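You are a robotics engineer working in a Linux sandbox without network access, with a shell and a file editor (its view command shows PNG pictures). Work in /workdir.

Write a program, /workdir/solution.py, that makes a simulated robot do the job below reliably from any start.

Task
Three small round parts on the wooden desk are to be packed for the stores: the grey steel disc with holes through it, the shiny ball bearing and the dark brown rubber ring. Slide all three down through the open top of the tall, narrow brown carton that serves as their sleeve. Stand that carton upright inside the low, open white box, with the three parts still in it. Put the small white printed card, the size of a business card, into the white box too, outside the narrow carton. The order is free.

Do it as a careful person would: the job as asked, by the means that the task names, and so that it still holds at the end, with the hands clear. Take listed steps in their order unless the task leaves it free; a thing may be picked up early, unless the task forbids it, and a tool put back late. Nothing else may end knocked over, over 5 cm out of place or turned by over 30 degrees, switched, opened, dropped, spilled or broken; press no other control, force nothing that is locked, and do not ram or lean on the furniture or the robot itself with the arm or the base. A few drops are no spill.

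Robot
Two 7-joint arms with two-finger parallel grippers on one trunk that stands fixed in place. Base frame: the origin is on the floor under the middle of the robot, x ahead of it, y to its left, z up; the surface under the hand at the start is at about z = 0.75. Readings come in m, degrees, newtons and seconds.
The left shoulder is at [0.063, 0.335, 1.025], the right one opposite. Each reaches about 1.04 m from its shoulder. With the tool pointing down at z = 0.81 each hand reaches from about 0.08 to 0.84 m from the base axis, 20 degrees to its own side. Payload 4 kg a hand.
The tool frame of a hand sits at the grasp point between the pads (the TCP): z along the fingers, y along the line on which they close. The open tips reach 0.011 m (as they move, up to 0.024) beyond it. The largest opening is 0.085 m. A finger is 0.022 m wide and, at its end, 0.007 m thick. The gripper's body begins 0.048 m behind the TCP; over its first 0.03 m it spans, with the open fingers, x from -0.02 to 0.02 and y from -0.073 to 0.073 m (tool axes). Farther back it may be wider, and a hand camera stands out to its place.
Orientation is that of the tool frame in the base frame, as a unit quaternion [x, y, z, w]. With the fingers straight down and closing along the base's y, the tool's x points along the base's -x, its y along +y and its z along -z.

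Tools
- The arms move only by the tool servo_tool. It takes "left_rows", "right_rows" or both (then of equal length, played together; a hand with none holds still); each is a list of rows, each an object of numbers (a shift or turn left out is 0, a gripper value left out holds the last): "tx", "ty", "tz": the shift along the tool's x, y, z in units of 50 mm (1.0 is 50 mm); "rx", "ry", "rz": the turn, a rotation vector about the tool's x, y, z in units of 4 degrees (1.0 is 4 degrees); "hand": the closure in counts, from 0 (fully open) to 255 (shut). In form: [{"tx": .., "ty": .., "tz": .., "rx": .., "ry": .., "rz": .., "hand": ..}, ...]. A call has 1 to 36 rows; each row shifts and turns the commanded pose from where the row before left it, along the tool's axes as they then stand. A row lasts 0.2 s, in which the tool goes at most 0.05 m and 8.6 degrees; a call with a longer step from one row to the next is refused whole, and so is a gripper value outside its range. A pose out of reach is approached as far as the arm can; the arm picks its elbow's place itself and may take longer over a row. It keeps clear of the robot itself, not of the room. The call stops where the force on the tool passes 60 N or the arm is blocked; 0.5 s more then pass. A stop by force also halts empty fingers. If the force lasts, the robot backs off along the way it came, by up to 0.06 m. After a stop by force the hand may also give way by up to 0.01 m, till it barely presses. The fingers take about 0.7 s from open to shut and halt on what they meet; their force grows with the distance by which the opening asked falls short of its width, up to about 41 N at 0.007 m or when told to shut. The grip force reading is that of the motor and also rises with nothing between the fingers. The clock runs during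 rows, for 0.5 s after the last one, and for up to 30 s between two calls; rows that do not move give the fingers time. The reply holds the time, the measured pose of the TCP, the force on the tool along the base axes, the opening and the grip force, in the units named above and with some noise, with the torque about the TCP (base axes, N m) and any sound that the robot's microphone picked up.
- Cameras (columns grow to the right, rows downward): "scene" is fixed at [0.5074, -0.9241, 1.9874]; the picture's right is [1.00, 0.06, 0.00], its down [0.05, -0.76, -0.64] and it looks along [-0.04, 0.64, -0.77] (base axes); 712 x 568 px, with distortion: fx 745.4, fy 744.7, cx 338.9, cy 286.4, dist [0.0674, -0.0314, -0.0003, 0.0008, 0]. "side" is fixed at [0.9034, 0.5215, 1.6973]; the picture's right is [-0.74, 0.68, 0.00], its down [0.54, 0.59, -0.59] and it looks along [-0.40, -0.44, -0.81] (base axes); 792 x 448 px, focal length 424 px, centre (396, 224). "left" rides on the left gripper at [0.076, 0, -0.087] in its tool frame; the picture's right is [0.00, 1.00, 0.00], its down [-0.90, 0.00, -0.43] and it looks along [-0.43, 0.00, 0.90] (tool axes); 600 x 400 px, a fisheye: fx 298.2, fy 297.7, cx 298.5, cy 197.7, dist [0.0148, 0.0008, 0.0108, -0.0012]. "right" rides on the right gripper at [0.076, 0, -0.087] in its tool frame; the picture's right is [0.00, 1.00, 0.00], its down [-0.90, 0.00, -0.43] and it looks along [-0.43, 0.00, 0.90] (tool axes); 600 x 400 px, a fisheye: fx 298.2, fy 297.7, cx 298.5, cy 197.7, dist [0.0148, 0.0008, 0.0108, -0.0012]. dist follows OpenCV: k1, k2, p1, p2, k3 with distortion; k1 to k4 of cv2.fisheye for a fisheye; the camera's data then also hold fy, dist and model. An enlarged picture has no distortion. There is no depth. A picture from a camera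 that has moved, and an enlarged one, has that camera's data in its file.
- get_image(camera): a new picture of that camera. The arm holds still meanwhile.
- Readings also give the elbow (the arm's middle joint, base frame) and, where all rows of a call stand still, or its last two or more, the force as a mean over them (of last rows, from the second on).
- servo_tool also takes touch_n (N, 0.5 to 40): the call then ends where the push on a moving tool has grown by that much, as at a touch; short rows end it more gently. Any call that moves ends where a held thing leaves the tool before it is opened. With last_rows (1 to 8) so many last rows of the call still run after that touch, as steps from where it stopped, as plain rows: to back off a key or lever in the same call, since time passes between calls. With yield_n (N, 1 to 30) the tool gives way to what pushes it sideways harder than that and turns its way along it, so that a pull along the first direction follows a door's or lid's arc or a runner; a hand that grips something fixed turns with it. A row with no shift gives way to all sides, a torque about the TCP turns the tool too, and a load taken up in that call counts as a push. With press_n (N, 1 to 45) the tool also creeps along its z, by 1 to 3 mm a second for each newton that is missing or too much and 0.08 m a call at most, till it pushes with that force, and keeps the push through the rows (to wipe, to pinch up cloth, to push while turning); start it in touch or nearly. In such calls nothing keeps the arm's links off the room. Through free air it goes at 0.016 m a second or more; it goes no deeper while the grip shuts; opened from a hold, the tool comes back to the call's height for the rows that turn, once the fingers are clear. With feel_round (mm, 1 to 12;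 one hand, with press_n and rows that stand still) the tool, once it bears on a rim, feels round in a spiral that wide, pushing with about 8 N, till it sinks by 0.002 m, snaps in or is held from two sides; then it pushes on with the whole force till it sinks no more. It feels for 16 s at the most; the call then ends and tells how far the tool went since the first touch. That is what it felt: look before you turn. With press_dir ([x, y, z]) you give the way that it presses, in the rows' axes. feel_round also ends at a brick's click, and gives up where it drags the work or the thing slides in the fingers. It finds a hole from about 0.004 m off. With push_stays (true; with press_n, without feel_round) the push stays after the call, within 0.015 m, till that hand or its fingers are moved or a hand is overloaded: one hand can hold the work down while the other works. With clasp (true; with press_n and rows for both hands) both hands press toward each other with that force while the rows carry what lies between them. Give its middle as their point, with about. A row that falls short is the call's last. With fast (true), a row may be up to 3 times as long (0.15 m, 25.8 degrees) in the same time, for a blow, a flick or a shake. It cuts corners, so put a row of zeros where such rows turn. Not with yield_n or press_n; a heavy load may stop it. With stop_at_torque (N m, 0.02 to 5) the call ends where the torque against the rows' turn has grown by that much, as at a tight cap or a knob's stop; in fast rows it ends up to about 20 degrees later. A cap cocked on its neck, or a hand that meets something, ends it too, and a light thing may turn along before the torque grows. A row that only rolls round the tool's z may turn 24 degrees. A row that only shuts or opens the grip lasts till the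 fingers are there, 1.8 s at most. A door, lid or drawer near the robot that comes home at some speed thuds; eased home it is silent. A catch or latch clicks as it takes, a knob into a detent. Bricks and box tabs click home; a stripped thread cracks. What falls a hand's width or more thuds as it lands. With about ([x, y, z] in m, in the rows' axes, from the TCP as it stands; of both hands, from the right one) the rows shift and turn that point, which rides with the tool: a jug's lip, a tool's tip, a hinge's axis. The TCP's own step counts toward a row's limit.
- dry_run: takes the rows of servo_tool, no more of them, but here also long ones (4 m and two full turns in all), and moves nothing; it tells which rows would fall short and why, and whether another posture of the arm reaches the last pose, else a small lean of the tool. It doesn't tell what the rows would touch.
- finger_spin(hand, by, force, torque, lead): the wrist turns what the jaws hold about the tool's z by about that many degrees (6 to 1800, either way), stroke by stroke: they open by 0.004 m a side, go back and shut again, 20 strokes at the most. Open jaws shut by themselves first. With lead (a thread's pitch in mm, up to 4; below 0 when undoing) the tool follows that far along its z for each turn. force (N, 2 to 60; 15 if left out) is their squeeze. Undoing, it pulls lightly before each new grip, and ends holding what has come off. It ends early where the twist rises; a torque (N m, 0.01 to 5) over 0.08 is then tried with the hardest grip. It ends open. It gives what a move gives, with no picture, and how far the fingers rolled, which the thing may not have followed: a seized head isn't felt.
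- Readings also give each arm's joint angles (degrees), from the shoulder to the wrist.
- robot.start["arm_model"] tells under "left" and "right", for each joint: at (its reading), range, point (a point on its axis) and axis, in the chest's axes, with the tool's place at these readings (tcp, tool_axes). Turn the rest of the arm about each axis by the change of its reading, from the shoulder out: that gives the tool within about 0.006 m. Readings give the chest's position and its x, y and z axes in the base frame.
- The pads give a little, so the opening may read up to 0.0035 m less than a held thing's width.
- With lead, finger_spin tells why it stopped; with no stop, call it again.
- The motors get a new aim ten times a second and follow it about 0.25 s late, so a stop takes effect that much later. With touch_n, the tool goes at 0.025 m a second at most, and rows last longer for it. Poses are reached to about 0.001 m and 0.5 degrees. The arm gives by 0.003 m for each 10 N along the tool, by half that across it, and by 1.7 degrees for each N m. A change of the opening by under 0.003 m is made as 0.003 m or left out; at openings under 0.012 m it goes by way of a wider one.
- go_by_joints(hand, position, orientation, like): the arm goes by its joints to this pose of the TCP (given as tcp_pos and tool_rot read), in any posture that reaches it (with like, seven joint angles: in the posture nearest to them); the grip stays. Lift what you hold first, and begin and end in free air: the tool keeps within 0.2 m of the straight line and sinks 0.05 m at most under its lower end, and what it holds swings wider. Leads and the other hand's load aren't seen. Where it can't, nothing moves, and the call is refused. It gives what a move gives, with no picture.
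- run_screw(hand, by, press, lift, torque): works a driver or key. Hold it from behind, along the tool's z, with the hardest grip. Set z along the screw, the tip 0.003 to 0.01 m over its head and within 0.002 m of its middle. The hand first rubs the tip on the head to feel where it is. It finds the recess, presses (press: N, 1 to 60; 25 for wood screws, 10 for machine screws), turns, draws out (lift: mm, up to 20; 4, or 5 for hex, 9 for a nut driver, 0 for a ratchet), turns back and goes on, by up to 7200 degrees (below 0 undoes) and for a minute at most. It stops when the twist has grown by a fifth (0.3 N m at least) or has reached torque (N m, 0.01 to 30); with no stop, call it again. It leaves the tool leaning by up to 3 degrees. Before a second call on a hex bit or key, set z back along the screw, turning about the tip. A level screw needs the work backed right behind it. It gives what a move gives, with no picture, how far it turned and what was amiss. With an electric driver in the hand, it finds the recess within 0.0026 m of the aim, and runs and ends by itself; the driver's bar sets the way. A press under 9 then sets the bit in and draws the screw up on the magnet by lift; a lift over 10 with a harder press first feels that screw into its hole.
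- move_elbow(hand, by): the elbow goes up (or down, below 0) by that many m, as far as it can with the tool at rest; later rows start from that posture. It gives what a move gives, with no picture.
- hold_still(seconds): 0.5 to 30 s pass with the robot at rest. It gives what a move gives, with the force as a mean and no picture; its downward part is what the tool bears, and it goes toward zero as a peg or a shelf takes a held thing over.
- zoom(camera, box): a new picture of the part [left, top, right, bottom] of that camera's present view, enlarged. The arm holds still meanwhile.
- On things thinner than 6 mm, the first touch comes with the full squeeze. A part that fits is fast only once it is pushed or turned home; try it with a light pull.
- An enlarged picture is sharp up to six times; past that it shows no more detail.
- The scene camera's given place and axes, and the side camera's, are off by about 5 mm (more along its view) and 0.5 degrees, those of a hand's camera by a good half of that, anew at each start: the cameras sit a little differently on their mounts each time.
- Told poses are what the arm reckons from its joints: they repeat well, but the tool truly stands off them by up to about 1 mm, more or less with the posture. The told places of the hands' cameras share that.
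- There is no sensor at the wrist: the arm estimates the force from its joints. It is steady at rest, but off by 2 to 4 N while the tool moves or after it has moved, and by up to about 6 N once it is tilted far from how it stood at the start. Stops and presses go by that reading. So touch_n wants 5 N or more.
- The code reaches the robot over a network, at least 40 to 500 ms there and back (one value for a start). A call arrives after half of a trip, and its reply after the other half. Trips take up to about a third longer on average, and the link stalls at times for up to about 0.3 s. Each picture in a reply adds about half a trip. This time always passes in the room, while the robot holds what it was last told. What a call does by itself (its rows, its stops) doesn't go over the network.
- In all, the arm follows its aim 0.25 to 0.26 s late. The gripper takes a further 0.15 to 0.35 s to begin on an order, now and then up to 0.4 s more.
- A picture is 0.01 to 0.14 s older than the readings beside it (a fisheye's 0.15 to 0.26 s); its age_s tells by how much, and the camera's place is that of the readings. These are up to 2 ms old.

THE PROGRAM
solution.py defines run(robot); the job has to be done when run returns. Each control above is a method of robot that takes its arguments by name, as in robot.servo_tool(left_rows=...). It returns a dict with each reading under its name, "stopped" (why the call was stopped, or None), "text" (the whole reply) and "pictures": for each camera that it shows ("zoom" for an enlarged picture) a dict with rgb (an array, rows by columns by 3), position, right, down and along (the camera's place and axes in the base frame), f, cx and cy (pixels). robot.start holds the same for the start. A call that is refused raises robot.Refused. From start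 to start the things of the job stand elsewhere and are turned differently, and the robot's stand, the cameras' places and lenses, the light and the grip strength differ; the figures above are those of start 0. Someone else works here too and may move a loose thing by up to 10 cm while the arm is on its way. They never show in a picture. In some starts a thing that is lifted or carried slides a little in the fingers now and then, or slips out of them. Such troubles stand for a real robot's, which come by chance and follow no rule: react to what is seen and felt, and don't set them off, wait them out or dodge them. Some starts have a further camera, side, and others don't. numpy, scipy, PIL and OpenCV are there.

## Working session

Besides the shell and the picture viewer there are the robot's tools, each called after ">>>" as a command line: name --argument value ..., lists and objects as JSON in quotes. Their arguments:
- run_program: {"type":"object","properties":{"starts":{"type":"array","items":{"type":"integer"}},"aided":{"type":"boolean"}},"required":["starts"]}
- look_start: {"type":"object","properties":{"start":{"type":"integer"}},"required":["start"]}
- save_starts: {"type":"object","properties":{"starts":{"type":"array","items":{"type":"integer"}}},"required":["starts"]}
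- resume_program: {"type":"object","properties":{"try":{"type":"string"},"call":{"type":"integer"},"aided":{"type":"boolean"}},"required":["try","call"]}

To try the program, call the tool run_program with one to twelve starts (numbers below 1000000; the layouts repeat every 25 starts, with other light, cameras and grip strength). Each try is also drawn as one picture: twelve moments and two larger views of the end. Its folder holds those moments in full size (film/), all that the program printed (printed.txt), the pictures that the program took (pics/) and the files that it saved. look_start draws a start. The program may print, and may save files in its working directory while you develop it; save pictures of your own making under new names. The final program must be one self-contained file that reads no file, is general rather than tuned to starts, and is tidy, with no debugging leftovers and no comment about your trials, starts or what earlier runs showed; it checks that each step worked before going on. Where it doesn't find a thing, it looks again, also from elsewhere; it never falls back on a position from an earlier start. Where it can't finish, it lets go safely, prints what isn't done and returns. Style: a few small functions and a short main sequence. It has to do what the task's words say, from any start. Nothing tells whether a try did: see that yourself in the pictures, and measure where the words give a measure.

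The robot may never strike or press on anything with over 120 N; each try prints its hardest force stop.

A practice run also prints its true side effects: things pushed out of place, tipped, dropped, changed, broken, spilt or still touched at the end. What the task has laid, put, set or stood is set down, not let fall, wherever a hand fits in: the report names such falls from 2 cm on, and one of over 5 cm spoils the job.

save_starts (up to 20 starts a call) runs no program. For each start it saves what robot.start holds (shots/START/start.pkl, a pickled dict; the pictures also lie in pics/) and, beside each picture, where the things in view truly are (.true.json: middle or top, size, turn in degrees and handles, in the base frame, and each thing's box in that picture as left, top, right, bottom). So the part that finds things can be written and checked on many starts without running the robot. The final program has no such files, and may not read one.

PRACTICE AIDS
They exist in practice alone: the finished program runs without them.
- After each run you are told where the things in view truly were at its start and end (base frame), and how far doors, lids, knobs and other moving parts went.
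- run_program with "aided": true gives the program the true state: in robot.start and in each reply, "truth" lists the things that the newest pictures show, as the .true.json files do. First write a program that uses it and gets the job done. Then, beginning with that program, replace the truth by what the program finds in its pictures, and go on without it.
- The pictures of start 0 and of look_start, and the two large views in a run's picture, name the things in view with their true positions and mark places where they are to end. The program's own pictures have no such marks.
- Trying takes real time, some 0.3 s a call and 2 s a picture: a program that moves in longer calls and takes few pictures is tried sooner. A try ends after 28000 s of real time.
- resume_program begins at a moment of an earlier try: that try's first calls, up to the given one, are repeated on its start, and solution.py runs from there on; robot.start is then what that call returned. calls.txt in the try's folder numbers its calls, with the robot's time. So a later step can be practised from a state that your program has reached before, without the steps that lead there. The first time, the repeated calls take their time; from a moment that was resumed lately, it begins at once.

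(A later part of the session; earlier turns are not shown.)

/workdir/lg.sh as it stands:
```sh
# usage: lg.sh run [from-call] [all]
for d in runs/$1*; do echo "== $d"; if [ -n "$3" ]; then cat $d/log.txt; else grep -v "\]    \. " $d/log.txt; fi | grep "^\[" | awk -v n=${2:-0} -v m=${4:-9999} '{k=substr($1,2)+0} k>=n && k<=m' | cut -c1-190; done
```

```bash
cd /workdir && cat src/f_carton.py src/g_card.py src/h_main.py dbg.py
```

```text
# ---------------------------------------------------------------- the carton

SAG = 0.042                             # how far the carton can slide down between the pads
OVER_DESK = SAG + 0.018                 # lifts that clear the desk and the white box even then
OVER_BOX = OVER_DESK + BOX[2]


def carton_pose(spot, yaw, pitch, floor=0.0):
    """The pose that holds the standing carton just under its rim, clear of the knuckles."""
    depth = np.interp(abs(pitch), (15, 45), (0.02, 0.006))
    return to_room(spot, (floor + CARTON[2] - depth) * UP), pointing_down(spot[2] + yaw, pitch)


def carton_balls(pose):
    """Balls round the carton that hangs upright from a hand in this pose, in the tool frame."""
    return np.c_[np.outer(np.linspace(0.005, 0.125, 5), -UP) @ pose[1], np.full(5, 0.046)]


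def plan_carry(desk, goal, lift):
    """The best plan to carry the carton upright to a spot, with its grasp and its turn there."""
    options, carton, box = [], desk.spots["carton"], desk.spots["box"]
    for arm, flip, yaw, pitch in product(desk.arms, (0, 180), range(0, 360, 90), (0, -15, 15, -30, 30, -45)):
        start, end = (carton_pose(spot, yaw, pitch) for spot in (carton, goal + flip * UP))
        halts = [above(end, lift)]
        if apart(goal, box) < BOX[0] / 2:
            halts += peeks(halts[0], in_the_way(CARTON[0], carton_balls(end)), "box", box)
        for halt in halts:
            poses = [above(start, 0.1), start, above(start, lift), halt, above(end, lift), end]
            feet = np.array([position for position, _ in through(poses[2:5])]) - (0.1 + SAG) * UP
            cost = (abs(pitch) / 45 + abs(wrap(goal[2] + flip - carton[2])) / 200 + (yaw % 180 == 0)
                    + 4 * (apart(start[0], halt[0]) + apart(halt[0], end[0]))
                    + (1.5 if halt is halts[0] else desk.risk(halt)))
            plan = desk.gaps(feet, ["carton"]).min() > 0.055 and desk.plan(arm, poses, OPEN, ["carton"], cost)
            if plan:
                options.append((plan, (yaw, pitch), flip * UP))
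    if not options:
        raise Setback("no hand can carry the carton to where it has to go")
    return max(options, key=lambda option: option[0].merit)


def pick_carton(desk, plan, grasp):
    """Take the carton by its top and carry it to where the plan looks ahead."""
    arm = desk.begin(plan, OPEN)
    desk.update("carton", arm.look())
    pose = carton_pose(desk.spots["carton"], *grasp)
    arm.move(above(pose, 0.05), 0.015)
    if arm.creep(pose) > 0.004:
        raise Setback("the fingers met the carton's rim")
    arm.grip_gently(CARTON[0 if grasp[0] % 180 else 1])
    del desk.spots["carton"]
    arm.load = Load("carton", pose, carton_balls(pose))
    arm.check_load()
    arm.move(at_height(pose, plan.poses[3][0][2]), 0.015)
    arm.move(plan.poses[3], 0.025, 5)
    return arm


def stand_carton(desk, arm, grasp, spot, floor):
    """Lower the held carton till it stands, let go, and see that it stays upright there."""
    pose = carton_pose(spot, *grasp, floor)
    hover = at_height(pose, arm.aim[0][2])
    arm.move(hover, 0.02, 4)
    if arm.creep(above(pose, -0.003)) > SAG + 0.008:
        arm.move(hover, 0.01)
        raise Setback("the carton came down on something")
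    arm.release(OPEN)
    arm.move(above(pose, 0.1), 0.015)
    desk.spots["carton"] = spot
    desk.update("carton", arm.look(), rise=floor)


def free_spot(desk, skip=()):
    """A spot with room all round that both hands reach, off the card's way to the edge."""
    points = AREA[::10, ::10].reshape(-1, 3) + DESK * UP
    room = np.minimum(desk.gaps(points, ["chair", *skip]), desk.bare_room(points))
    if "card" in desk.spots and not desk.in_box("card"):
        for point in np.linspace(desk.spots["card"], desk.corner, 10):
            room = np.minimum(room, apart(points.T, point) - 0.03)
    merit = np.minimum(room, 0.14) - 0.2 * apart(points.T, (0.7, 0.05))
    return points[merit.argmax()] * [1, 1, 0]


def shift_carton(desk):
    """Stand the carton on a free spot with its broad side to the robot."""
    spot = free_spot(desk, ["carton"])
    if apart(spot, desk.spots["carton"]) < 0.01:
        raise Setback("the carton has no better place to stand")
    way = np.linspace(desk.spots["carton"], spot, 20) * [1, 1, 0] + (DESK + 0.08) * UP
    clear = min(desk.gaps(way, ["carton"]).min(), desk.clutter_gaps(way[3:]).min()) > 0.06
    plan, grasp, flip = plan_carry(desk, spot, OVER_DESK if clear else OVER_BOX)
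    stand_carton(desk, pick_carton(desk, plan, grasp), grasp, spot + flip, 0.0)


def box_carton(desk):
    """Stand the carton in the half of the white box that the card leaves free."""
    card = desk.spots.get("card", desk.spots["box"])
    end = -np.copysign(0.033, to_local(desk.spots["box"], card)[1])

    def place():
        return np.array([*to_room(desk.spots["box"], [0, end, 0])[:2], desk.spots["box"][2] + 90])

    plan, grasp, flip = plan_carry(desk, place(), OVER_BOX)
    arm = pick_carton(desk, plan, grasp)
    if apart(arm.aim[0], place()) > 0.03:
        desk.update("box", arm.look())
    stand_carton(desk, arm, grasp, place() + flip, WALL)


# ---------------------------------------------------------------- the card

SLANT = 30                              # the card sticks out over the left edge at this angle
INSET = 0.011                           # with its middle this far from the edge
BITE = 0.02                             # how much of it the pads take
END_GRIP = np.array([0.009, CARD[1] / 2 - BITE + tip_reach(0), 0])      # TCPs in the card's frame
SIDE_GRIP = np.array([BITE - CARD[0] / 2 - tip_reach(0), -0.008, 0])


def level(heading):
    """Tool orientation with the fingers level along a heading, one over the other."""
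    return pointing_down(heading + 90, 0, -90)


def edge_spot(desk, inset):
    return np.array([*to_room(desk.corner, [0.085, -inset, 0])[:2], desk.corner[2] + SLANT])


def plan_slide(desk, goal):
    """A stroke with two fingertips on the card that brings it nearer to a spot."""
    card = desk.spots["card"].copy()
    card[2] = goal[2] + wrap(card[2] - goal[2], 180)
    strokes = np.ceil(max(apart(card, goal) / 0.2, abs(card[2] - goal[2]) / 45, 0.1))

    def plans(end):
        for arm, yaw, pitch in product(desk.arms, range(-90, 91, 30), (0, -15, -25, -35)):
            poses = []
            for spot in (card, end):
                rotation = pointing_down(spot[2] + yaw, pitch)
                tip = rotation @ [0.011 * np.sign(pitch), 0, tip_reach(0.016)]
                poses.append((to_room(spot, [0, -0.012, CARD[2]]) - tip, rotation))
            yield desk.plan(arm, [above(poses[0], 0.07), *poses], 0.016,
                            cost=abs(pitch) / 60 + abs(yaw) / 200 + arm.parked)

    for detour in (0, 25, -25, 50, -50, 75, -75, 100, -100):
        end = card + turn("z", detour) @ (goal - card) / strokes
        way = np.linspace(card, end, 9)[2:] * [1, 1, 0] + DESK * UP
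        room = min(desk.gaps(way).min(), desk.clutter_gaps(way).min() + 0.02,
                   desk.bare_room(end)[0] + 0.01 if detour else 1)
        plan = best(plans(end)) if room > 0.055 else None
        if plan:
            return plan, end
    return None, None


def reach_card(desk, plan):
    """Bring the fingertips to just over the card; returns whether it shows under them."""
    arm = desk.begin(plan, 0.016)
    if arm.creep(above(plan.poses[1], 0.006)) > 0.004:
        raise Setback("the hand met something on its way to the card")
    return refine(replace(OUTLINES["card"], step=0.3, least=2), [arm.look()], desk.spots["card"])[1] > SURE


def slide_card(desk, plan, end):
    """Press the fingertips on the card, draw it along and look where it has got to."""
    arm, card, (_, start, finish) = plan.arm, desk.spots["card"], plan.poses
    if not reach_card(desk, plan):
        sight_card(desk, [arm])
        if apart(card, desk.spots["card"]) > 0.008:
            return
        reach_card(desk, plan)
    press = dict(press_n=9, press_dir=(-UP @ start[1]).tolist())
    arm.play([{}] * 6, None, push_stays=True, **press)
    target = np.array([*finish[0][:2], arm.pose[0][2]]), finish[1]
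    arm.play([{}] + arm.rows(between(arm.aim, target, 0.0065, 2)), None, **press)
    arm.steer(above(arm.aim, 0.02), 0.004, 2)
    arm.aim = arm.pose
    desk.spots["card"] = end
    sight_card(desk, [arm])


def sight_card(desk, arms):
    """Look closely at the card, and at the desk's edge if that is near."""
    view = desk.look_at(to_room(desk.spots["card"], [0, 0, 0]), arms, -0.02)
    desk.update("card", view, radius=0.12)
    if apart(desk.spots["card"], edge_spot(desk, INSET)) < 0.07:
        corner, score = comb(OUTLINES["edge"], view, desk.corner, (0, 0.013, 2))
        if score > SURE:
            desk.corner = corner


def overhang_card(desk):
    """Slide the card till one end sticks out over the desk's left edge."""
    sight_card(desk, desk.arms)
    for _ in range(12):
        card, goal = desk.spots["card"], edge_spot(desk, INSET)
        twist = abs(wrap(card[2] - goal[2], 180))
        if abs(to_local(desk.corner, card)[1] + INSET) < 0.003 and apart(card, goal) < 0.02 and twist < 6:
            return
        if apart(card, goal) > 0.06 or twist > 15:
            goal = edge_spot(desk, 0.04)
        plan, end = plan_slide(desk, goal)
        if plan:
            slide_card(desk, plan, end)
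        else:
            shift_carton(desk)
    raise Setback("the card could not be slid to the edge")


def take_card(desk, arm, pose, length):
    """Creep round the card and shut the fingers gently on it; back off if they don't feel it."""
    before = arm.aim
    if arm.creep(pose) < 0.004:
        arm.grip(0.012)
        arm.grip(0)
    if not arm.feels_something() or arm.width > 0.004:
        arm.grip(0.025)
        arm.move(before, 0.01)
        raise Setback(f"the {arm.side} hand missed the card")
    lean = pointing_down(0, 0, -30 * arm.sign)
    edge = to_room(free_spot(desk), 0.002 * UP), lean
    arm.load = Load("card", behind(edge, tip_reach(0) - BITE + length))


def pinch_card(desk):
    """Take the overhanging end by its faces with the left hand and lift the card in over the desk."""
    card = desk.spots["card"].copy()
    card[2] = desk.corner[2] + SLANT + wrap(card[2] - desk.corner[2] - SLANT, 180)
    pose = to_room(card, END_GRIP + CARD[2] * UP), level(card[2] - 90)
    before = behind(pose, 0.04)
    arm = desk.begin(desk.plan(desk.left, [above(before, 0.1), before, pose], 0.025), 0.025)
    arm.move(before, 0.015)
    take_card(desk, arm, pose, CARD[1])
    del desk.spots["card"]
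    arm.move(above(pose, 0.015), 0.008)
    arm.move(above(behind(pose, -0.065), 0.08), 0.02)


def plan_hand_over(desk):
    """Plans for both hands to meet over bare desk, the card tilted up toward the right one."""
    options = []
    for x, y, yaw, height in product((0.17, 0.22), (0.2, 0.1, 0), (25, 40), (0.15, 0.22, 0.32)):
        middle = np.array([to_room(desk.corner, [x, y - desk.corner[1], 0])[0], y, DESK + height])
        card = turn("ZY", (yaw, 55))
        offer = middle + card @ END_GRIP, card @ level(-90)
        take = middle + card @ SIDE_GRIP, card @ level(0) * [-1, -1, 1]
        pair = [desk.plan(desk.left, [offer, behind(offer, 0.08)], 0.025, cost=5 * height),
                desk.plan(desk.right, [behind(take, 0.045), take], 0.025)]
        if all(pair) and min(desk.clearance([offer, take], 0.025)) > 0.05:
            options.append(pair)
    if not options:
        raise Setback("the hands have no room to meet")
    return max(options, key=lambda pair: pair[0].merit + pair[1].merit)


def hand_over(desk):
    """Pass the card to the right hand, which takes it by a long side."""
    offer, take = plan_hand_over(desk)
    left = desk.begin(offer)
    take_card(desk, desk.begin(take, 0.025, alone=False), take.poses[1], CARD[0])
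    left.release(0.025)
    left.move(offer.poses[1], 0.015)


def plan_lay(desk):
    """Stand the card's free edge near one end of the box, leaning toward the middle."""
    def plans():
        for end, lean, pitch in product((0, 180), (20, 28, 36), (0, -10, 10)):
            for flip in ([1, 1, 1], [-1, -1, 1]):
                spot = desk.spots["box"] + end * UP
                rotation = pointing_down(spot[2], 0, -lean) @ turn("y", pitch) * flip
                edge = rotation @ [0, 0, tip_reach(0) - BITE + CARD[0]]
                height = WALL + 0.003 + CARD[1] / 2 * abs(rotation[2, 0])
                pose = to_room(spot, [0, 0.014 - BOX[1] / 2, height]) - edge, rotation
                yield desk.plan(desk.right, [above(pose, 0.12), pose], 0.014,
                                cost=abs(pitch) / 10 - lean / 40)

    return best(plans())


def lay_card(desk):
    """Set the card's edge on the box's floor, and let it down off the lower finger."""
    plan, planned = plan_lay(desk), desk.spots["box"]
    arm = desk.begin(plan, alone=False)
    desk.update("box", arm.look())
    pose = plan.poses[1][0] + (desk.spots["box"] - planned) * [1, 1, 0], plan.poses[1][1]
    arm.move(above(pose, 0.08), 0.015)
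    if arm.creep(pose) > 0.015:
        arm.move(plan.poses[0], 0.015)
        raise Setback("the card did not reach the box's floor")
    arm.release(0.014)
    arm.creep(behind(arm.aim, 0.03))
    desk.peer_into_box()
    if not desk.in_box("card"):
        raise Setback("the card is not to be seen in the box")


def pack_card(desk):
    if plan_lay(desk) is None:
        shift_carton(desk)
    overhang_card(desk)
    pinch_card(desk)
    hand_over(desk)
    lay_card(desk)


# ---------------------------------------------------------------- the job

ROUNDS = 20                             # of looking and working, at the most


def undone(desk):
    """What is still missing, going by the last look at the desk."""
    checks = {"the three parts are not all in the carton": desk.packed >= 3 and not desk.parts,
              "the card is not in the white box": desk.in_box("card"),
              "the carton does not stand in the white box": desk.in_box("carton")}
    return [text for text, done in checks.items() if not done]


def open_steps(desk):
    """The steps that are still to do and whose things are in sight."""
    if not {"carton", "box"} <= set(desk.spots):
        return []
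    steps = {pack_parts: desk.parts,
             pack_card: "card" in desk.spots and not desk.in_box("card"),
             box_carton: not desk.in_box("carton")}
    return [step for step, needed in steps.items() if needed]


def set_down(desk, arm):
    """Put what a hand holds back where it came from, or on a free spot of the desk."""
    position, rotation = arm.load.rest
    free, opening = np.array([*free_spot(desk)[:2], position[2]]), min(arm.width + 0.02, OPEN)
    rests = [arm.load.rest] + [(free, turn("z", yaw) @ rotation) for yaw in range(0, 360, 30)]
    plan = best(desk.plan(arm, [above(rest, 0.05), rest], opening) for rest in rests)
    desk.begin(plan).creep(plan.poses[1])
    arm.release(opening)
    arm.creep(behind(arm.aim, 0.03))


def clear_hands(desk):
    """Leave both hands empty and up in the air."""
    for arm in desk.arms:
        with suppress(Setback, arm.robot.Refused):
            if arm.load:
                set_down(desk, arm)
            arm.rise()


def run(robot):
    desk = Desk(robot)
    for desk.setbacks in range(ROUNDS):
        try:
            desk.search()
            steps = open_steps(desk)
            if not steps:
                break
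            for step in steps:
                step(desk)
        except (Setback, robot.Refused) as trouble:
            print("Looking again:", trouble)
            clear_hands(desk)
    clear_hands(desk)
    print("Not done: " + "; ".join(undone(desk)) if undone(desk) else "Done.")


# ======== development wrapper
import sys as _s, time as _t, pickle as _pk, traceback as _tb
_log = open('log.txt', 'w'); _T = {}; _now = [0, 0]; _views = []
np.set_printoptions(precision=3, suppress=True, linewidth=220)
def _p(*a): print('[%d %.0fs]' % tuple(_now), *a, file=_log, flush=True)
class _R:
    def __init__(s, r): s.r = r; s.start = r.start; s.Refused = r.Refused; s.last = r.start; s.tr(r.start)
    def tr(s, rep):
        for t in rep.get('truth') or []:
            if 'centre' in t and t['name'] in ('narrow carton', 'small white box', 'supplier card', 'threading die', 'ball bearing', 'oil seal'):
                o = _T.get(t['name']); _T[t['name']] = t
                if o and (np.linalg.norm(np.subtract(o['centre'], t['centre'])) > 0.0025 or abs(o.get('tilt', 0) - t.get('tilt', 0)) > 2):
                    x = ''
                    for side in ('left', 'right'):
                        d = Rotation.from_quat(s.last[side + '_tool_rot']).inv().apply(np.subtract(t['centre'], s.last[side + '_tcp_pos']))
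                        if np.linalg.norm(d) < 0.11: x += ' in %s tool %s' % (side, (d * 1000).round(1))
                    _p('      TRUTH', t['name'], t['centre'], 'yaw', t.get('yaw'), 'tilt', t.get('tilt'), x)
    def __getattr__(s, n):
        def f(**k):
            try: rep = getattr(s.r, n)(**k)
            except s.r.Refused as e: _p('REFUSED', n, e, np.round(k.get('like', 0))); raise
            _now[0] += 1; _now[1] = rep.get('time', _now[1])
            if 'left_tcp_pos' in rep:
                s.last = rep; side = k.get('hand') or ('left' if 'left_rows' in k else 'right')
                if k.get(side + '_rows') != [{}]:
                    _p('   .', n[:5], side, len(k.get(side + '_rows', [])), rep[side + '_tcp_pos'], 'f', rep[side + '_ft_force'], 'w', rep[side + '_width'], rep[side + '_finger_force'], 'q', np.round(rep[side + '_joint angles']).astype(int), rep.get('heard', ''))
                if rep.get('heard'): _p('HEARD', rep['heard'])
            if rep['stopped']: _p('STOPPED', rep['stopped'][:150])
            s.tr(rep); return rep
        return f
def _wrap(name, owner=None):
    g = getattr(owner, name) if owner else globals()[name]
    def f(*a, **k):
        _p('>', name, *[x for x in a if isinstance(x, (str, int))]); return g(*a, **k)
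    setattr(owner, name, f) if owner else globals().__setitem__(name, f)
for _n in 'pick_part insert_part shift_carton box_carton pick_carton stand_carton slide_card pinch_card hand_over lay_card raise_carton set_down'.split():
    if _n in globals(): _wrap(_n)
_wrap('survey', Desk)
_low0 = Desk.low_way
def _low(s, plan):
    w = _low0(s, plan); _p('LOWWAY', plan.arm.load.name, w and round(w[0][0][2] - DESK, 3)); return w
Desk.low_way = _low
_cp0 = confirm_part
def confirm_part(view, e):
    s = _cp0(view, e); c = [_T[n] for n in ('threading die', 'ball bearing', 'oil seal') if n in _T]; x = ''
    if c and s is not None:
        c = min(c, key=lambda t: apart(t['centre'], s)); x = 'err %s %s' % (c['name'][-4:], ((s[:2] - c['centre'][:2]) * 1000).round(1))
    _p('FIND near part 1', '' if s is None else str(s) + x); return s
_find0 = find
def find(outline, views, region, *a):
    r = _find0(outline, views, region, *a)
    name = [n for n, o in OUTLINES.items() if o.points.shape == outline.points.shape and np.allclose(o.points[..., :2], outline.points[..., :2])]
    name = name[0] if name else '?'
    tn = {'carton': ['narrow carton'], 'box': ['small white box'], 'card': ['supplier card'], 'part': ['threading die', 'ball bearing', 'oil seal']}.get(name, [])
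    o = []
    for s in r:
        c = [_T[n] for n in tn if n in _T]; x = ''
        if c:
            c = min(c, key=lambda t: apart(t['centre'], s)); x = 'err %s %s %.1f' % (c['name'][-4:], ((s[:2] - c['centre'][:2]) * 1000).round(1), wrap(s[2] - c['yaw'], 180) * (name != 'part'))
        o.append('%s %.2f %s' % (s, likeness(outline, views, s[None])[0], x))
    _p('FIND', name, len(views), '|'.join(o)); return r
_view0 = Arm.view
def _view(s, picture, pose, **k):
    _views.append(dict(call=_now[0], side=s.side, pic={a: b for a, b in picture.items() if a != 'rgb'}, png=cv2.imencode('.png', picture['rgb'])[1], pose=pose, width=s.width, shift=s.shift, load=s.load and s.load.balls, truth=dict(_T), stack=[f.name for f in _tb.extract_stack()]))
    return _view0(s, picture, pose, **k)
Arm.view = _view
_init0 = Setback.__init__
def _init(s, *a): _p('SETBACK', *a); Exception.__init__(s, *a)
Setback.__init__ = _init
_run0 = run
def run(robot):
    try: _run0(_R(robot))
    except Exception: _p('CRASH', _tb.format_exc()); print(_tb.format_exc()[-80:])
    _p('cpu', _t.process_time()); _pk.dump(_views, open('views.pkl', 'wb'))
```

```bash
cd /workdir && bash lg.sh 030_start1003 125 a 160; bash lg.sh 030_start1003 | cut -c1-170 | head -120
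```

```text
== runs/030_start1003
[125 237s]    . servo left 1 [0.6187, 0.0175, 1.1202] f [0.3, -1.1, 1.9] w 0.0848 0.0 q [ 37  29   0  61  18  68 -41] 
[126 239s]    . servo left 5 [0.6185, 0.0175, 0.977] f [-1.3, -1.1, 1.7] w 0.0848 0.1 q [ 38  33   2  80  22  45 -49] 
[128 240s] FIND carton 1 [0.675 0.018 4.875] 0.83 err rton [ 0.6 -0.1] -0.1
[129 242s]    . servo left 5 [0.6182, 0.0182, 1.1197] f [0.1, -0.6, -1.2] w 0.0848 0.1 q [ 37  29   0  61  18  68 -40] 
[130 244s]    . go_by left 0 [0.7268, 0.2521, 1.1202] f [-0.3, -1.2, 0.1] w 0.0848 0.0 q [ 16  36   1  49  19  75 -46] 
[131 244s]    . servo left 1 [0.7268, 0.2521, 1.1203] f [-0.2, -1.1, 0.1] w 0.0848 0.1 q [ 16  36   1  49  19  75 -46] 
[132 247s]    . servo left 9 [0.7276, 0.2526, 0.8771] f [-1.0, -0.6, -0.4] w 0.0848 0.1 q [ 19  45   7  78  24  39 -61] 
[134 248s] FIND card 1 [ 0.784  0.286 14.137] 0.91 err card [1.5 0.4] 0.1
[134 248s] > slide_card
[135 250s]    . servo left 9 [0.7269, 0.2522, 1.1193] f [-0.3, -1.3, 0.9] w 0.0848 0.1 q [ 16  36   1  49  19  75 -46] 
[136 253s]    . go_by left 0 [0.7097, 0.286, 1.1199] f [-0.9, -2.1, 0.3] w 0.0848 0.0 q [  6  40  -2  37   7  89 -20] 
[137 254s]    . servo left 1 [0.7097, 0.2858, 1.1198] f [-1.0, -2.0, 0.1] w 0.016 0.1 q [  6  40  -2  37   7  89 -20] 
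[138 257s]    . servo left 10 [0.7906, 0.2764, 0.8483] f [-1.9, -0.3, 1.4] w 0.016 0.0 q [  7  58   1  50   5  58 -23] 
[139 261s]    . servo left 16 [0.7912, 0.2764, 0.7829] f [0.0, -1.3, 0.8] w 0.016 0.1 q [  7  63   2  53   5  51 -23] 
[142 264s]    . servo left 6 [0.792, 0.2762, 0.7769] f [-0.8, -0.7, 8.2] w 0.016 0.4 q [  7  63   2  53   5  50 -23] 
[143 265s]    . servo left 27 [0.7918, 0.2763, 0.7774] f [0.1, -1.5, 0.8] w 0.016 0.0 q [  7  63   2  54   5  49 -23] 
[143 265s] STOPPED stopped in row 3 (left hand): the force on the tool passed its limit at 60 N (the readings are from after the stop); the commanded pose is now the mea
[144 266s]    . servo left 5 [0.7918, 0.2765, 0.7979] f [-0.8, -1.5, 0.1] w 0.016 0.0 q [  7  61   1  53   5  51 -23] 
[145 270s]    . servo left 12 [0.7127, 0.2856, 1.119] f [-0.4, 0.1, 0.7] w 0.016 0.0 q [  7  40   1  38   4  88 -20] 
[146 273s]    . go_by left 0 [0.5986, 0.3391, 1.1203] f [-0.5, -1.2, 0.1] w 0.016 0.0 q [ 15  23   2  70  27  80 -77] 
[147 275s]    . servo left 1 [0.5987, 0.3391, 1.12] f [-0.4, -1.3, -0.1] w 0.0851 0.0 q [ 15  24   2  70  27  80 -77] 
[148 278s]    . servo left 9 [0.5992, 0.3391, 0.878] f [-0.5, -0.6, 0.2] w 0.0851 0.0 q [ 17  36   5  96  35  45 -98] 
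[150 278s] FIND card 1 
[150 278s] SETBACK the card is not where it was expected
[151 281s]    . servo left 9 [0.5987, 0.3387, 1.1198] f [0.3, -2.2, -0.9] w 0.0851 0.0 q [ 16  23   3  70  26  79 -76] 
[151 281s] > survey
[152 287s]    . go_by left 0 [0.3502, 0.6499, 1.1499] f [0.7, -1.7, 0.6] w 0.0851 0.1 q [-51   9   0  78  -4  83  21] 
[153 290s]    . go_by left 0 [0.4268, 0.3252, 1.12] f [-0.3, -1.1, 1.1] w 0.0851 0.1 q [  1 -12   0 109   1  55  -2] 
[154 291s]    . servo left 1 [0.4269, 0.3254, 1.1201] f [-0.1, -1.1, 1.0] w 0.0851 0.2 q [  1 -12   0 109   1  55  -2] 
[157 294s]    . servo left 4 [0.5869, 0.2456, 1.1201] f [-0.2, -0.3, 0.0] w 0.0851 0.1 q [  7  12  -7  86   9  56 -17] 
[160 298s]    . servo left 6 [0.7474, 0.0655, 1.1203] f [-0.5, -0.7, 0.4] w 0.0851 0.0 q [ 25  46  -4  29  16  81 -27] 
== runs/030_start1003
[0 0s] > survey
[35 54s] FIND corner 10 [0.425 0.51  3.581] 0.73 
[35 54s] FIND box 10 [ 0.674 -0.212 76.987] 0.89 err  box [-0.3 -0.1] -0.0
[35 54s] FIND carton 10 [ 0.754  0.078 20.25 ] 0.79 err rton [ 0.6 -0.5] 0.2
[35 54s] FIND card 10 [ 0.786  0.285 14.138] 0.79 err card [ 3.7 -0.8] 0.1
[35 54s] FIND part 10 [ 0.668 -0.024  0.   ] 0.81 err ring [ 2.6 -0.5] -0.0|[0.821 0.117 0.   ] 0.74 err  die [ 4.8 -0.7] -0.0|[0.777 0.202 0.   ] 0.70 err seal [ 2.  -0.
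[35 54s] > pick_part
[41 85s] FIND near part 1 [  0.775   0.204 136.395]err seal [-0.5  1.2]
[45 92s]       TRUTH oil seal [0.777, 0.201, 0.807] yaw -176.0 tilt 1  in left tool [ 4.9  0.1 24.5]
[45 92s] > insert_part
[45 92s] LOWWAY part 0.247
[46 94s]       TRUTH oil seal [0.777, 0.201, 0.972] yaw -176.0 tilt 1  in left tool [ 4.1  0.  23.9]
[47 99s]       TRUTH oil seal [0.707, -0.03, 0.989] yaw 101.0 tilt 80  in left tool [ 5.1  0.1 24.3]
[49 100s] FIND carton 1 [ 0.754  0.078 20.137] 0.72 err rton [1.1 0.3] 0.1
[50 102s]       TRUTH oil seal [0.755, 0.078, 0.969] yaw 101.0 tilt 80  in left tool [ 4.9  0.2 23.7]
[51 104s]       TRUTH oil seal [0.755, 0.078, 0.939] yaw 101.0 tilt 80  in left tool [ 4.6  0.1 23.9]
[52 106s] HEARD thud
[52 106s]       TRUTH narrow carton [0.756, 0.079, 0.835] yaw -160.0 tilt 0 
[52 106s]       TRUTH oil seal [0.762, 0.077, 0.774] yaw 65.0 tilt 56 
[59 117s] FIND carton 1 [ 0.756  0.079 19.688] 0.81 err rton [0.3 0.1] -0.3
[59 117s] > pick_part
[65 131s] FIND near part 1 [  0.665  -0.023 120.775]err ring [0.3 0.9]
[69 138s]       TRUTH ball bearing [0.667, -0.025, 0.811] yaw 18.0 tilt 0  in left tool [ 3.8 -0.5 20.9]
[69 138s] > insert_part
[69 138s] LOWWAY part 0.247
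[70 140s]       TRUTH ball bearing [0.667, -0.025, 0.976] yaw 18.0 tilt 0  in left tool [ 3.6 -0.5 20.7]
[71 145s]       TRUTH ball bearing [0.704, -0.03, 0.989] yaw -73.0 tilt 80  in left tool [ 3.2  0.1 21. ]
[73 146s] FIND carton 1 [ 0.757  0.079 19.913] 0.72 err rton [1.4 0.3] -0.1
[74 148s]       TRUTH ball bearing [0.757, 0.079, 0.97] yaw -73.0 tilt 80  in left tool [ 3.5  0.2 20.2]
[75 150s]       TRUTH ball bearing [0.758, 0.079, 0.939] yaw -73.0 tilt 80  in left tool [ 3.4  0.3 21.1]
[76 151s] HEARD thud
[76 151s]       TRUTH ball bearing [0.758, 0.077, 0.78] yaw -98.0 tilt 28 
[76 151s]       TRUTH oil seal [0.757, 0.076, 0.768] yaw 41.0 tilt 26 
[83 162s] FIND carton 1 [ 0.756  0.079 22.875] 0.82 err rton [-0.5  0.6] -0.1
[83 162s] > shift_carton
[83 162s] > pick_carton
[89 174s] FIND carton 1 [ 0.757  0.08  22.762] 0.84 err rton [-0.4  1.8] -0.2
[96 186s]       TRUTH narrow carton [0.756, 0.078, 0.895] yaw -157.0 tilt 0  in left tool [35.1 -0.9 64.1]
[96 186s]       TRUTH ball bearing [0.756, 0.077, 0.84] yaw -99.0 tilt 27 
[96 186s]       TRUTH oil seal [0.757, 0.076, 0.828] yaw 41.0 tilt 27 
[97 188s]       TRUTH narrow carton [0.679, 0.018, 0.895] yaw -180.0 tilt 0  in left tool [34.8 -0.6 63.5]
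[97 188s]       TRUTH ball bearing [0.679, 0.016, 0.839] yaw -121.0 tilt 27 
[97 188s]       TRUTH oil seal [0.679, 0.015, 0.828] yaw 19.0 tilt 27 
[97 188s] > stand_carton
[98 191s]       TRUTH narrow carton [0.68, 0.018, 0.835] yaw -180.0 tilt 0  in left tool [35.  -0.4 63.5]
[98 191s]       TRUTH ball bearing [0.68, 0.017, 0.78] yaw -122.0 tilt 28 
[98 191s]       TRUTH oil seal [0.68, 0.016, 0.768] yaw 18.0 tilt 28 
[102 196s] FIND carton 1 [0.68 0.02 0.  ] 0.84 err rton [0.2 1.9] 0.0
[102 196s] > pick_part
[108 206s] FIND near part 1 [  0.816   0.119 135.973]err  die [0.5 1.2]
[112 213s]       TRUTH threading die [0.821, 0.117, 0.812] yaw -179.0 tilt 0  in left tool [ 3.8  0.1 20.4]
[112 213s] > insert_part
[112 213s] LOWWAY part []
[113 216s]       TRUTH threading die [0.706, 0.14, 1.099] yaw -179.0 tilt 0  in left tool [ 3.  -0.4 19.8]
[113 216s] REFUSED go_by_joints it found no way there; nothing moved [ 51.  26.   0.  80.  51.  51. -77.]
[114 219s]       TRUTH threading die [0.675, 0.089, 1.103] yaw 128.0 tilt 40  in left tool [ 3.1 -0.3 19.6]
[115 222s]       TRUTH threading die [0.617, -0.044, 1.109] yaw 72.0 tilt 70  in left tool [ 3.7 -0.1 20.3]
[116 224s]       TRUTH threading die [0.616, -0.044, 0.989] yaw 72.0 tilt 70  in left tool [ 3.3  0.5 19.5]
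[118 225s] FIND carton 1 [0.681 0.018 0.562] 0.73 err rton [ 0.7 -0.2] 0.6
[119 227s]       TRUTH threading die [0.68, 0.018, 0.969] yaw 72.0 tilt 70  in left tool [ 3.9 -0.  19.8]
[120 229s]       TRUTH threading die [0.679, 0.018, 0.939] yaw 72.0 tilt 70  in left tool [ 3.2  0.3 19.9]
[121 230s] HEARD thud
[121 230s]       TRUTH threading die [0.673, 0.024, 0.792] yaw 38.0 tilt 24 
[121 230s]       TRUTH narrow carton [0.674, 0.018, 0.835] yaw -175.0 tilt 0 
[121 230s]       TRUTH ball bearing [0.674, 0.017, 0.778] yaw -116.0 tilt 24 
[121 230s]       TRUTH oil seal [0.675, 0.015, 0.767] yaw 22.0 tilt 24 
[128 240s] FIND carton 1 [0.675 0.018 4.875] 0.83 err rton [ 0.6 -0.1] -0.1
[134 248s] FIND card 1 [ 0.784  0.286 14.137] 0.91 err card [1.5 0.4] 0.1
[134 248s] > slide_card
[143 265s] STOPPED stopped in row 3 (left hand): the force on the tool passed its limit at 60 N (the readings are from after the stop); the commanded pose is now the mea
[150 278s] FIND card 1 
[150 278s] SETBACK the card is not where it was expected
[151 281s] > survey
[185 329s] FIND box 10 [ 0.674 -0.212 77.044] 0.88 err  box [-0.3 -0.5] 0.0
[185 329s] FIND carton 10 [0.676 0.018 4.875] 0.91 err rton [1.6 0.4] -0.1
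[185 329s] FIND card 10 [ 0.786  0.285 14.025] 0.79 err card [ 3.2 -1.1] 0.0
[185 329s] FIND part 10 [ 0.901 -0.446  0.   ] 0.44 err seal [ 226.4 -460.9] -0.0
[185 329s] > pick_part
[190 348s] FIND near part 1 
[190 348s] SETBACK a part is not where it was expected
[191 352s] > survey
[225 402s] FIND box 10 [ 0.674 -0.212 76.65 ] 0.89 err  box [-0.1 -0.2] -0.4
[225 402s] FIND carton 10 [0.675 0.016 4.65 ] 0.85 err rton [ 1.4 -1.7] -0.4
[225 402s] FIND card 10 [ 0.786  0.285 14.137] 0.78 err card [ 3.3 -0.7] 0.1
[225 402s] FIND part 10 
[231 420s] FIND card 1 [ 0.784  0.285 14.138] 0.91 err card [ 0.7 -0.7] 0.1
[231 420s] > slide_card
[240 442s]       TRUTH supplier card [0.654, 0.376, 0.75] yaw 22.0 tilt 0  in left tool [-14.1  -7.9  23.7]
[241 444s]       TRUTH supplier card [0.65, 0.378, 0.75] yaw 22.0 tilt 0  in left tool [-17.1  -7.9  37.1]
[247 455s] FIND card 1 [ 0.651  0.377 21.525] 0.92 err card [ 1.2 -0.7] -0.5
[247 455s] > slide_card
[256 480s]       TRUTH supplier card [0.522, 0.467, 0.75] yaw 34.0 tilt 0  in left tool [ 0.8 -2.9 24.7]
[257 482s]       TRUTH supplier card [0.519, 0.468, 0.75] yaw 34.0 tilt 0  in left tool [ 2.8 -2.3 39.1]
[263 497s] FIND card 1 [ 0.519  0.468 33.863] 0.88 err card [-0.1 -0.4] -0.1
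[263 497s] > slide_card
[272 522s]       TRUTH supplier card [0.515, 0.503, 0.75] yaw 35.0 tilt 0  in left tool [ 5.8 -8.1 24.7]
[273 523s]       TRUTH supplier card [0.513, 0.505, 0.75] yaw 35.0 tilt 0  in left tool [ 5.8 -7.3 40.5]
[279 535s] FIND card 1 [ 0.514  0.506 34.762] 0.83 err card [1.  0.8] -0.2
[279 535s] > pinch_card
[288 558s]       TRUTH supplier card [0.513, 0.505, 0.766] yaw 35.0 tilt 0  in left tool [-10.2   0.1  46.7]
[289 560s]       TRUTH supplier card [0.55, 0.452, 0.831] yaw 35.0 tilt 0  in left tool [-9.9  0.5 46.7]
[289 560s] > hand_over
[289 560s] LOWWAY card 0.143
[290 561s]       TRUTH supplier card [0.55, 0.451, 0.893] yaw 35.0 tilt 0  in left tool [-10.1   0.5  47.2]
[291 564s]       TRUTH supplier card [0.615, 0.2, 0.901] yaw 25.0 tilt 55  in left tool [-10.7   0.4  46.7]
[299 586s] > lay_card
[299 586s] LOWWAY card 0.261
[300 587s]       TRUTH supplier card [0.615, 0.199, 0.985] yaw 25.0 tilt 55  in right tool [-8.1  0.8 30.8]
[301 590s]       TRUTH supplier card [0.726, -0.215, 0.984] yaw -12.0 tilt 62  in right tool [-8.1  0.8 30.4]
[302 592s]       TRUTH supplier card [0.726, -0.216, 0.902] yaw -13.0 tilt 62  in right tool [-8.7  0.8 30.5]
[304 592s] FIND box 1 [ 0.675 -0.212 76.538] 0.87 err  box [0.8 0.1] -0.5
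[305 594s]       TRUTH supplier card [0.727, -0.216, 0.862] yaw -13.0 tilt 62  in right tool [-8.3  1.1 30.2]
[306 599s]       TRUTH supplier card [0.726, -0.215, 0.782] yaw -13.0 tilt 62  in right tool [-8.6  1.7 30.5]
[307 600s]       TRUTH supplier card [0.725, -0.215, 0.777] yaw -13.0 tilt 57  in right tool [-8.4  5.  34.8]
[308 602s]       TRUTH supplier card [0.71, -0.212, 0.754] yaw -13.0 tilt 0  in right tool [-7.6 28.9 77.9]
[316 620s] FIND card 1 [  0.711  -0.213 167.213] 0.76 err card [ 0.6 -0.6] 0.2
[316 620s] > box_carton
[316 620s] > pick_carton
[322 628s] FIND carton 1 [0.675 0.018 3.975] 0.92 err rton [ 1.1 -0.2] -1.0
```

```bash
cd /workdir && bash lg.sh 030_start1010 | head -70
```

```text
== runs/030_start1010
[0 0s] > survey
[35 48s] FIND corner 10 [ 0.414  0.466 -1.056] 0.71 
[35 48s] FIND box 10 [ 0.769 -0.171 28.538] 0.81 err  box [-0.6  0.4] -0.5
[35 48s] FIND carton 10 [ 0.538 -0.038 33.375] 0.88 err rton [ 0.4 -0.1] 0.4
[35 48s] FIND card 10 [0.755 0.212 9.075] 0.84 err card [ 1.1 -0.6] 0.1
[35 48s] FIND part 10 [ 0.454 -0.079  0.   ] 0.81 err  die [ 2.3 -3.9] 0.0|[ 0.485 -0.204  0.   ] 0.79 err ring [ 0.6 -1.5] 0.0|[0.764 0.    0.   ] 0.74 err seal [ 0.2 -0.8] 0.0
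[35 48s] > pick_part
[41 80s] FIND near part 1 [  0.764   0.002 119.186]err seal [0.2 0.7]
[45 86s]       TRUTH oil seal [0.765, -0.001, 0.808] yaw 136.0 tilt 1  in left tool [ 3.3  0.4 24. ]
[45 86s] > insert_part
[45 86s] LOWWAY part []
[46 89s]       TRUTH oil seal [0.664, 0.036, 1.095] yaw 136.0 tilt 1  in left tool [ 3.6  0.  24.5]
[46 89s] REFUSED go_by_joints it found no way there; nothing moved [ 68.  46.  12.  37.  32.  98. -88.]
[47 92s]       TRUTH oil seal [0.573, -0.012, 1.098] yaw 98.0 tilt 32  in left tool [ 3.9 -0.2 23.7]
[48 93s] HEARD thud, thud
[48 93s] STOPPED stopped (left hand): the held thing left the tool; the commanded pose is now the measured one
[48 93s]       TRUTH narrow carton [0.546, -0.038, 0.835] yaw -157.0 tilt 1 
[48 93s]       TRUTH oil seal [0.548, -0.046, 0.762] yaw -81.0 tilt 172 
[48 93s] SETBACK the part is not in the left hand
[48 93s] > survey
[49 100s]       TRUTH oil seal [0.548, -0.047, 0.759] yaw -82.0 tilt 180 
[82 143s] FIND box 10 [ 0.769 -0.17  28.875] 0.83 err  box [-1.1  0.5] -0.1
[82 143s] FIND carton 10 [ 0.544 -0.039 23.438] 0.88 err rton [-0.5 -1. ] 0.4
[82 143s] FIND card 10 [0.755 0.212 9.188] 0.84 err card [ 1.  -0.9] 0.2
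[82 143s] FIND part 10 [ 0.484 -0.204  0.   ] 0.81 err ring [ 0.5 -1.7] 0.0|[ 0.454 -0.078  0.   ] 0.76 err  die [ 2.1 -2.8] 0.0
[82 143s] > survey
[116 193s] FIND box 10 [ 0.769 -0.171 28.763] 0.82 err  box [-0.7  0.4] -0.2
[116 193s] FIND carton 10 [ 0.545 -0.039 23.775] 0.90 err rton [ 0.6 -1.1] 0.8
[116 193s] FIND card 10 [0.755 0.212 9.188] 0.84 err card [ 1.3 -0.7] 0.2
[116 193s] FIND part 10 [ 0.485 -0.204  0.   ] 0.82 err ring [ 1.1 -2.1] 0.0|[ 0.454 -0.079  0.   ] 0.79 err  die [ 2.3 -4.2] 0.0
[116 193s] > survey
[150 243s] FIND box 10 [ 0.77  -0.171 28.763] 0.82 err  box [0.3 0.4] -0.2
[150 243s] FIND carton 10 [ 0.544 -0.038 23.663] 0.86 err rton [ 0.4 -0.3] 0.7
[150 243s] FIND card 10 [0.755 0.213 9.413] 0.84 err card [ 1.2 -0.1] 0.4
[150 243s] FIND part 10 [ 0.454 -0.079  0.   ] 0.82 err  die [ 2.2 -3.8] 0.0|[ 0.485 -0.203  0.   ] 0.81 err ring [ 0.8 -1.2] 0.0
[150 243s] > pick_part
[156 270s] FIND near part 1 [  0.484  -0.202 104.561]err ring [ 0.5 -0.3]
[160 276s]       TRUTH ball bearing [0.484, -0.204, 0.811] yaw -50.0 tilt 0  in left tool [ 3.7 -0.1 20.3]
[160 276s] > insert_part
[160 276s] LOWWAY part 0.251
[161 278s]       TRUTH ball bearing [0.484, -0.204, 0.979] yaw -50.0 tilt 0  in left tool [ 4.  -0.3 20.8]
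[162 282s]       TRUTH ball bearing [0.594, -0.148, 0.987] yaw -113.0 tilt 60  in left tool [ 4.   0.6 20.1]
[164 282s] FIND carton 1 [ 0.544 -0.039 23.887] 0.94 err rton [ 0.5 -0.9] 0.9
[165 285s]       TRUTH ball bearing [0.544, -0.04, 0.967] yaw -113.0 tilt 60  in left tool [ 4.2  0.7 20.4]
[166 287s]       TRUTH ball bearing [0.544, -0.039, 0.937] yaw -119.0 tilt 60  in left tool [ 3.8 -0.4 20.3]
[167 288s] HEARD thud
[167 288s]       TRUTH narrow carton [0.587, -0.079, 0.835] yaw -148.0 tilt 0 
[167 288s]       TRUTH ball bearing [0.593, -0.087, 0.777] yaw -125.0 tilt 34 
[167 288s]       TRUTH oil seal [0.592, -0.087, 0.758] yaw -73.0 tilt 180 
[174 297s] FIND carton 1 
[174 297s] SETBACK the carton is not where it was expected
[175 298s] > survey
[209 344s] FIND box 10 [ 0.77  -0.171 28.706] 0.82 err  box [0.4 0.3] -0.3
[209 344s] FIND carton 10 [ 0.586 -0.079 32.362] 0.80 err rton [-1.4 -0.2] 0.4
[209 344s] FIND card 10 [0.755 0.212 9.188] 0.83 err card [ 1.1 -0.7] 0.2
[209 344s] FIND part 10 [ 0.454 -0.078  0.   ] 0.76 err  die [ 2.2 -2.9] 0.0
[209 344s] > survey
[243 392s] FIND box 10 [ 0.769 -0.17  28.538] 0.82 err  box [-0.9  0.5] -0.5
[243 392s] FIND carton 10 [ 0.587 -0.079 32.588] 0.86 err rton [-0.3  0.3] 0.6
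[243 392s] FIND card 10 [0.755 0.212 9.188] 0.84 err card [ 1.1 -0.6] 0.2
[243 392s] FIND part 10 [ 0.454 -0.079  0.   ] 0.81 err  die [ 2.2 -3.9] 0.0
[243 392s] > survey
[277 442s] FIND box 10 [ 0.77  -0.171 28.706] 0.82 err  box [-0.5  0.3] -0.3
[277 442s] FIND carton 10 [ 0.587 -0.079 32.138] 0.86 err rton [-0.2  0.1] 0.1
[277 442s] FIND card 10 [0.755 0.213 9.075] 0.84 err card [ 1.3 -0.3] 0.1
[277 442s] FIND part 10 [ 0.454 -0.079  0.   ] 0.80 err  die [ 2.5 -4.2] 0.0
[277 442s] > pick_part
[283 466s] FIND near part 1 [ 0.453 -0.075 59.379]err  die [0.7 0.5]
[287 472s]       TRUTH threading die [0.454, -0.08, 0.812] yaw -11.0 tilt 0  in left tool [ 1.2 -0.6 18.8]
```

```bash
cd /workdir && grep -l "passed its limit" runs/*/log.txt | head -30; grep -c "slide_card" runs/0[23]*/log.txt | awk -F: '{s+=$2} END {print s}'; sed -n 138,146p runs/030_start1003/calls.txt | cut -c1-600; bash lg.sh 030_start1003 231 a 242
```

```text
runs/030_start1003/log.txt
307
138 256.8 s servo_tool
139 260.7 s servo_tool
140 261.5 s servo_tool
141 261.7 s get_image
142 263.6 s servo_tool
143 264.8 s servo_tool
144 266.5 s servo_tool
145 269.6 s servo_tool
146 273.3 s go_by_joints
== runs/030_start1003
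[231 420s] FIND card 1 [ 0.784  0.285 14.138] 0.91 err card [ 0.7 -0.7] 0.1
[231 420s] > slide_card
[232 423s]    . servo left 9 [0.7272, 0.2787, 1.1204] f [-1.3, 0.0, 0.7] w 0.0851 0.0 q [ -3  33   0  54 -15  70  35] 
[233 425s]    . go_by left 0 [0.7121, 0.2776, 1.1195] f [-0.9, -0.7, 1.5] w 0.0851 0.0 q [ 4 40  2 37 -5 88 13] 
[234 427s]    . servo left 1 [0.7122, 0.2778, 1.12] f [-1.7, -1.6, 1.2] w 0.0164 0.0 q [ 4 40  2 37 -5 88 13] 
[235 430s]    . servo left 10 [0.7906, 0.2727, 0.8472] f [-2.6, 1.5, -0.4] w 0.0164 0.0 q [ 3 58  1 51 -5 56 15] 
[236 433s]    . servo left 16 [0.7909, 0.2727, 0.7834] f [-0.4, -0.3, -0.4] w 0.0164 0.1 q [ 3 62  1 54 -5 49 16] 
[239 436s]    . servo left 6 [0.7924, 0.2726, 0.7765] f [-2.8, -0.6, 8.3] w 0.0164 0.1 q [ 3 63  1 54 -5 48 16] 
[240 442s]    . servo left 27 [0.6604, 0.3673, 0.7766] f [2.1, -3.0, 7.7] w 0.0164 0.1 q [-5 48  0 90 -7 27 17] 
[240 442s]       TRUTH supplier card [0.654, 0.376, 0.75] yaw 22.0 tilt 0  in left tool [-14.1  -7.9  23.7]
[241 444s]    . servo left 5 [0.6563, 0.3693, 0.7902] f [-1.9, -0.5, 0.8] w 0.0164 0.1 q [-5 46  0 90 -6 30 17] 
[241 444s]       TRUTH supplier card [0.65, 0.378, 0.75] yaw 22.0 tilt 0  in left tool [-17.1  -7.9  37.1]
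[242 447s]    . servo left 11 [0.6561, 0.3693, 1.1197] f [-1.5, -1.0, -0.9] w 0.0164 0.1 q [-4 30  2 55 -4 81 12] 
```

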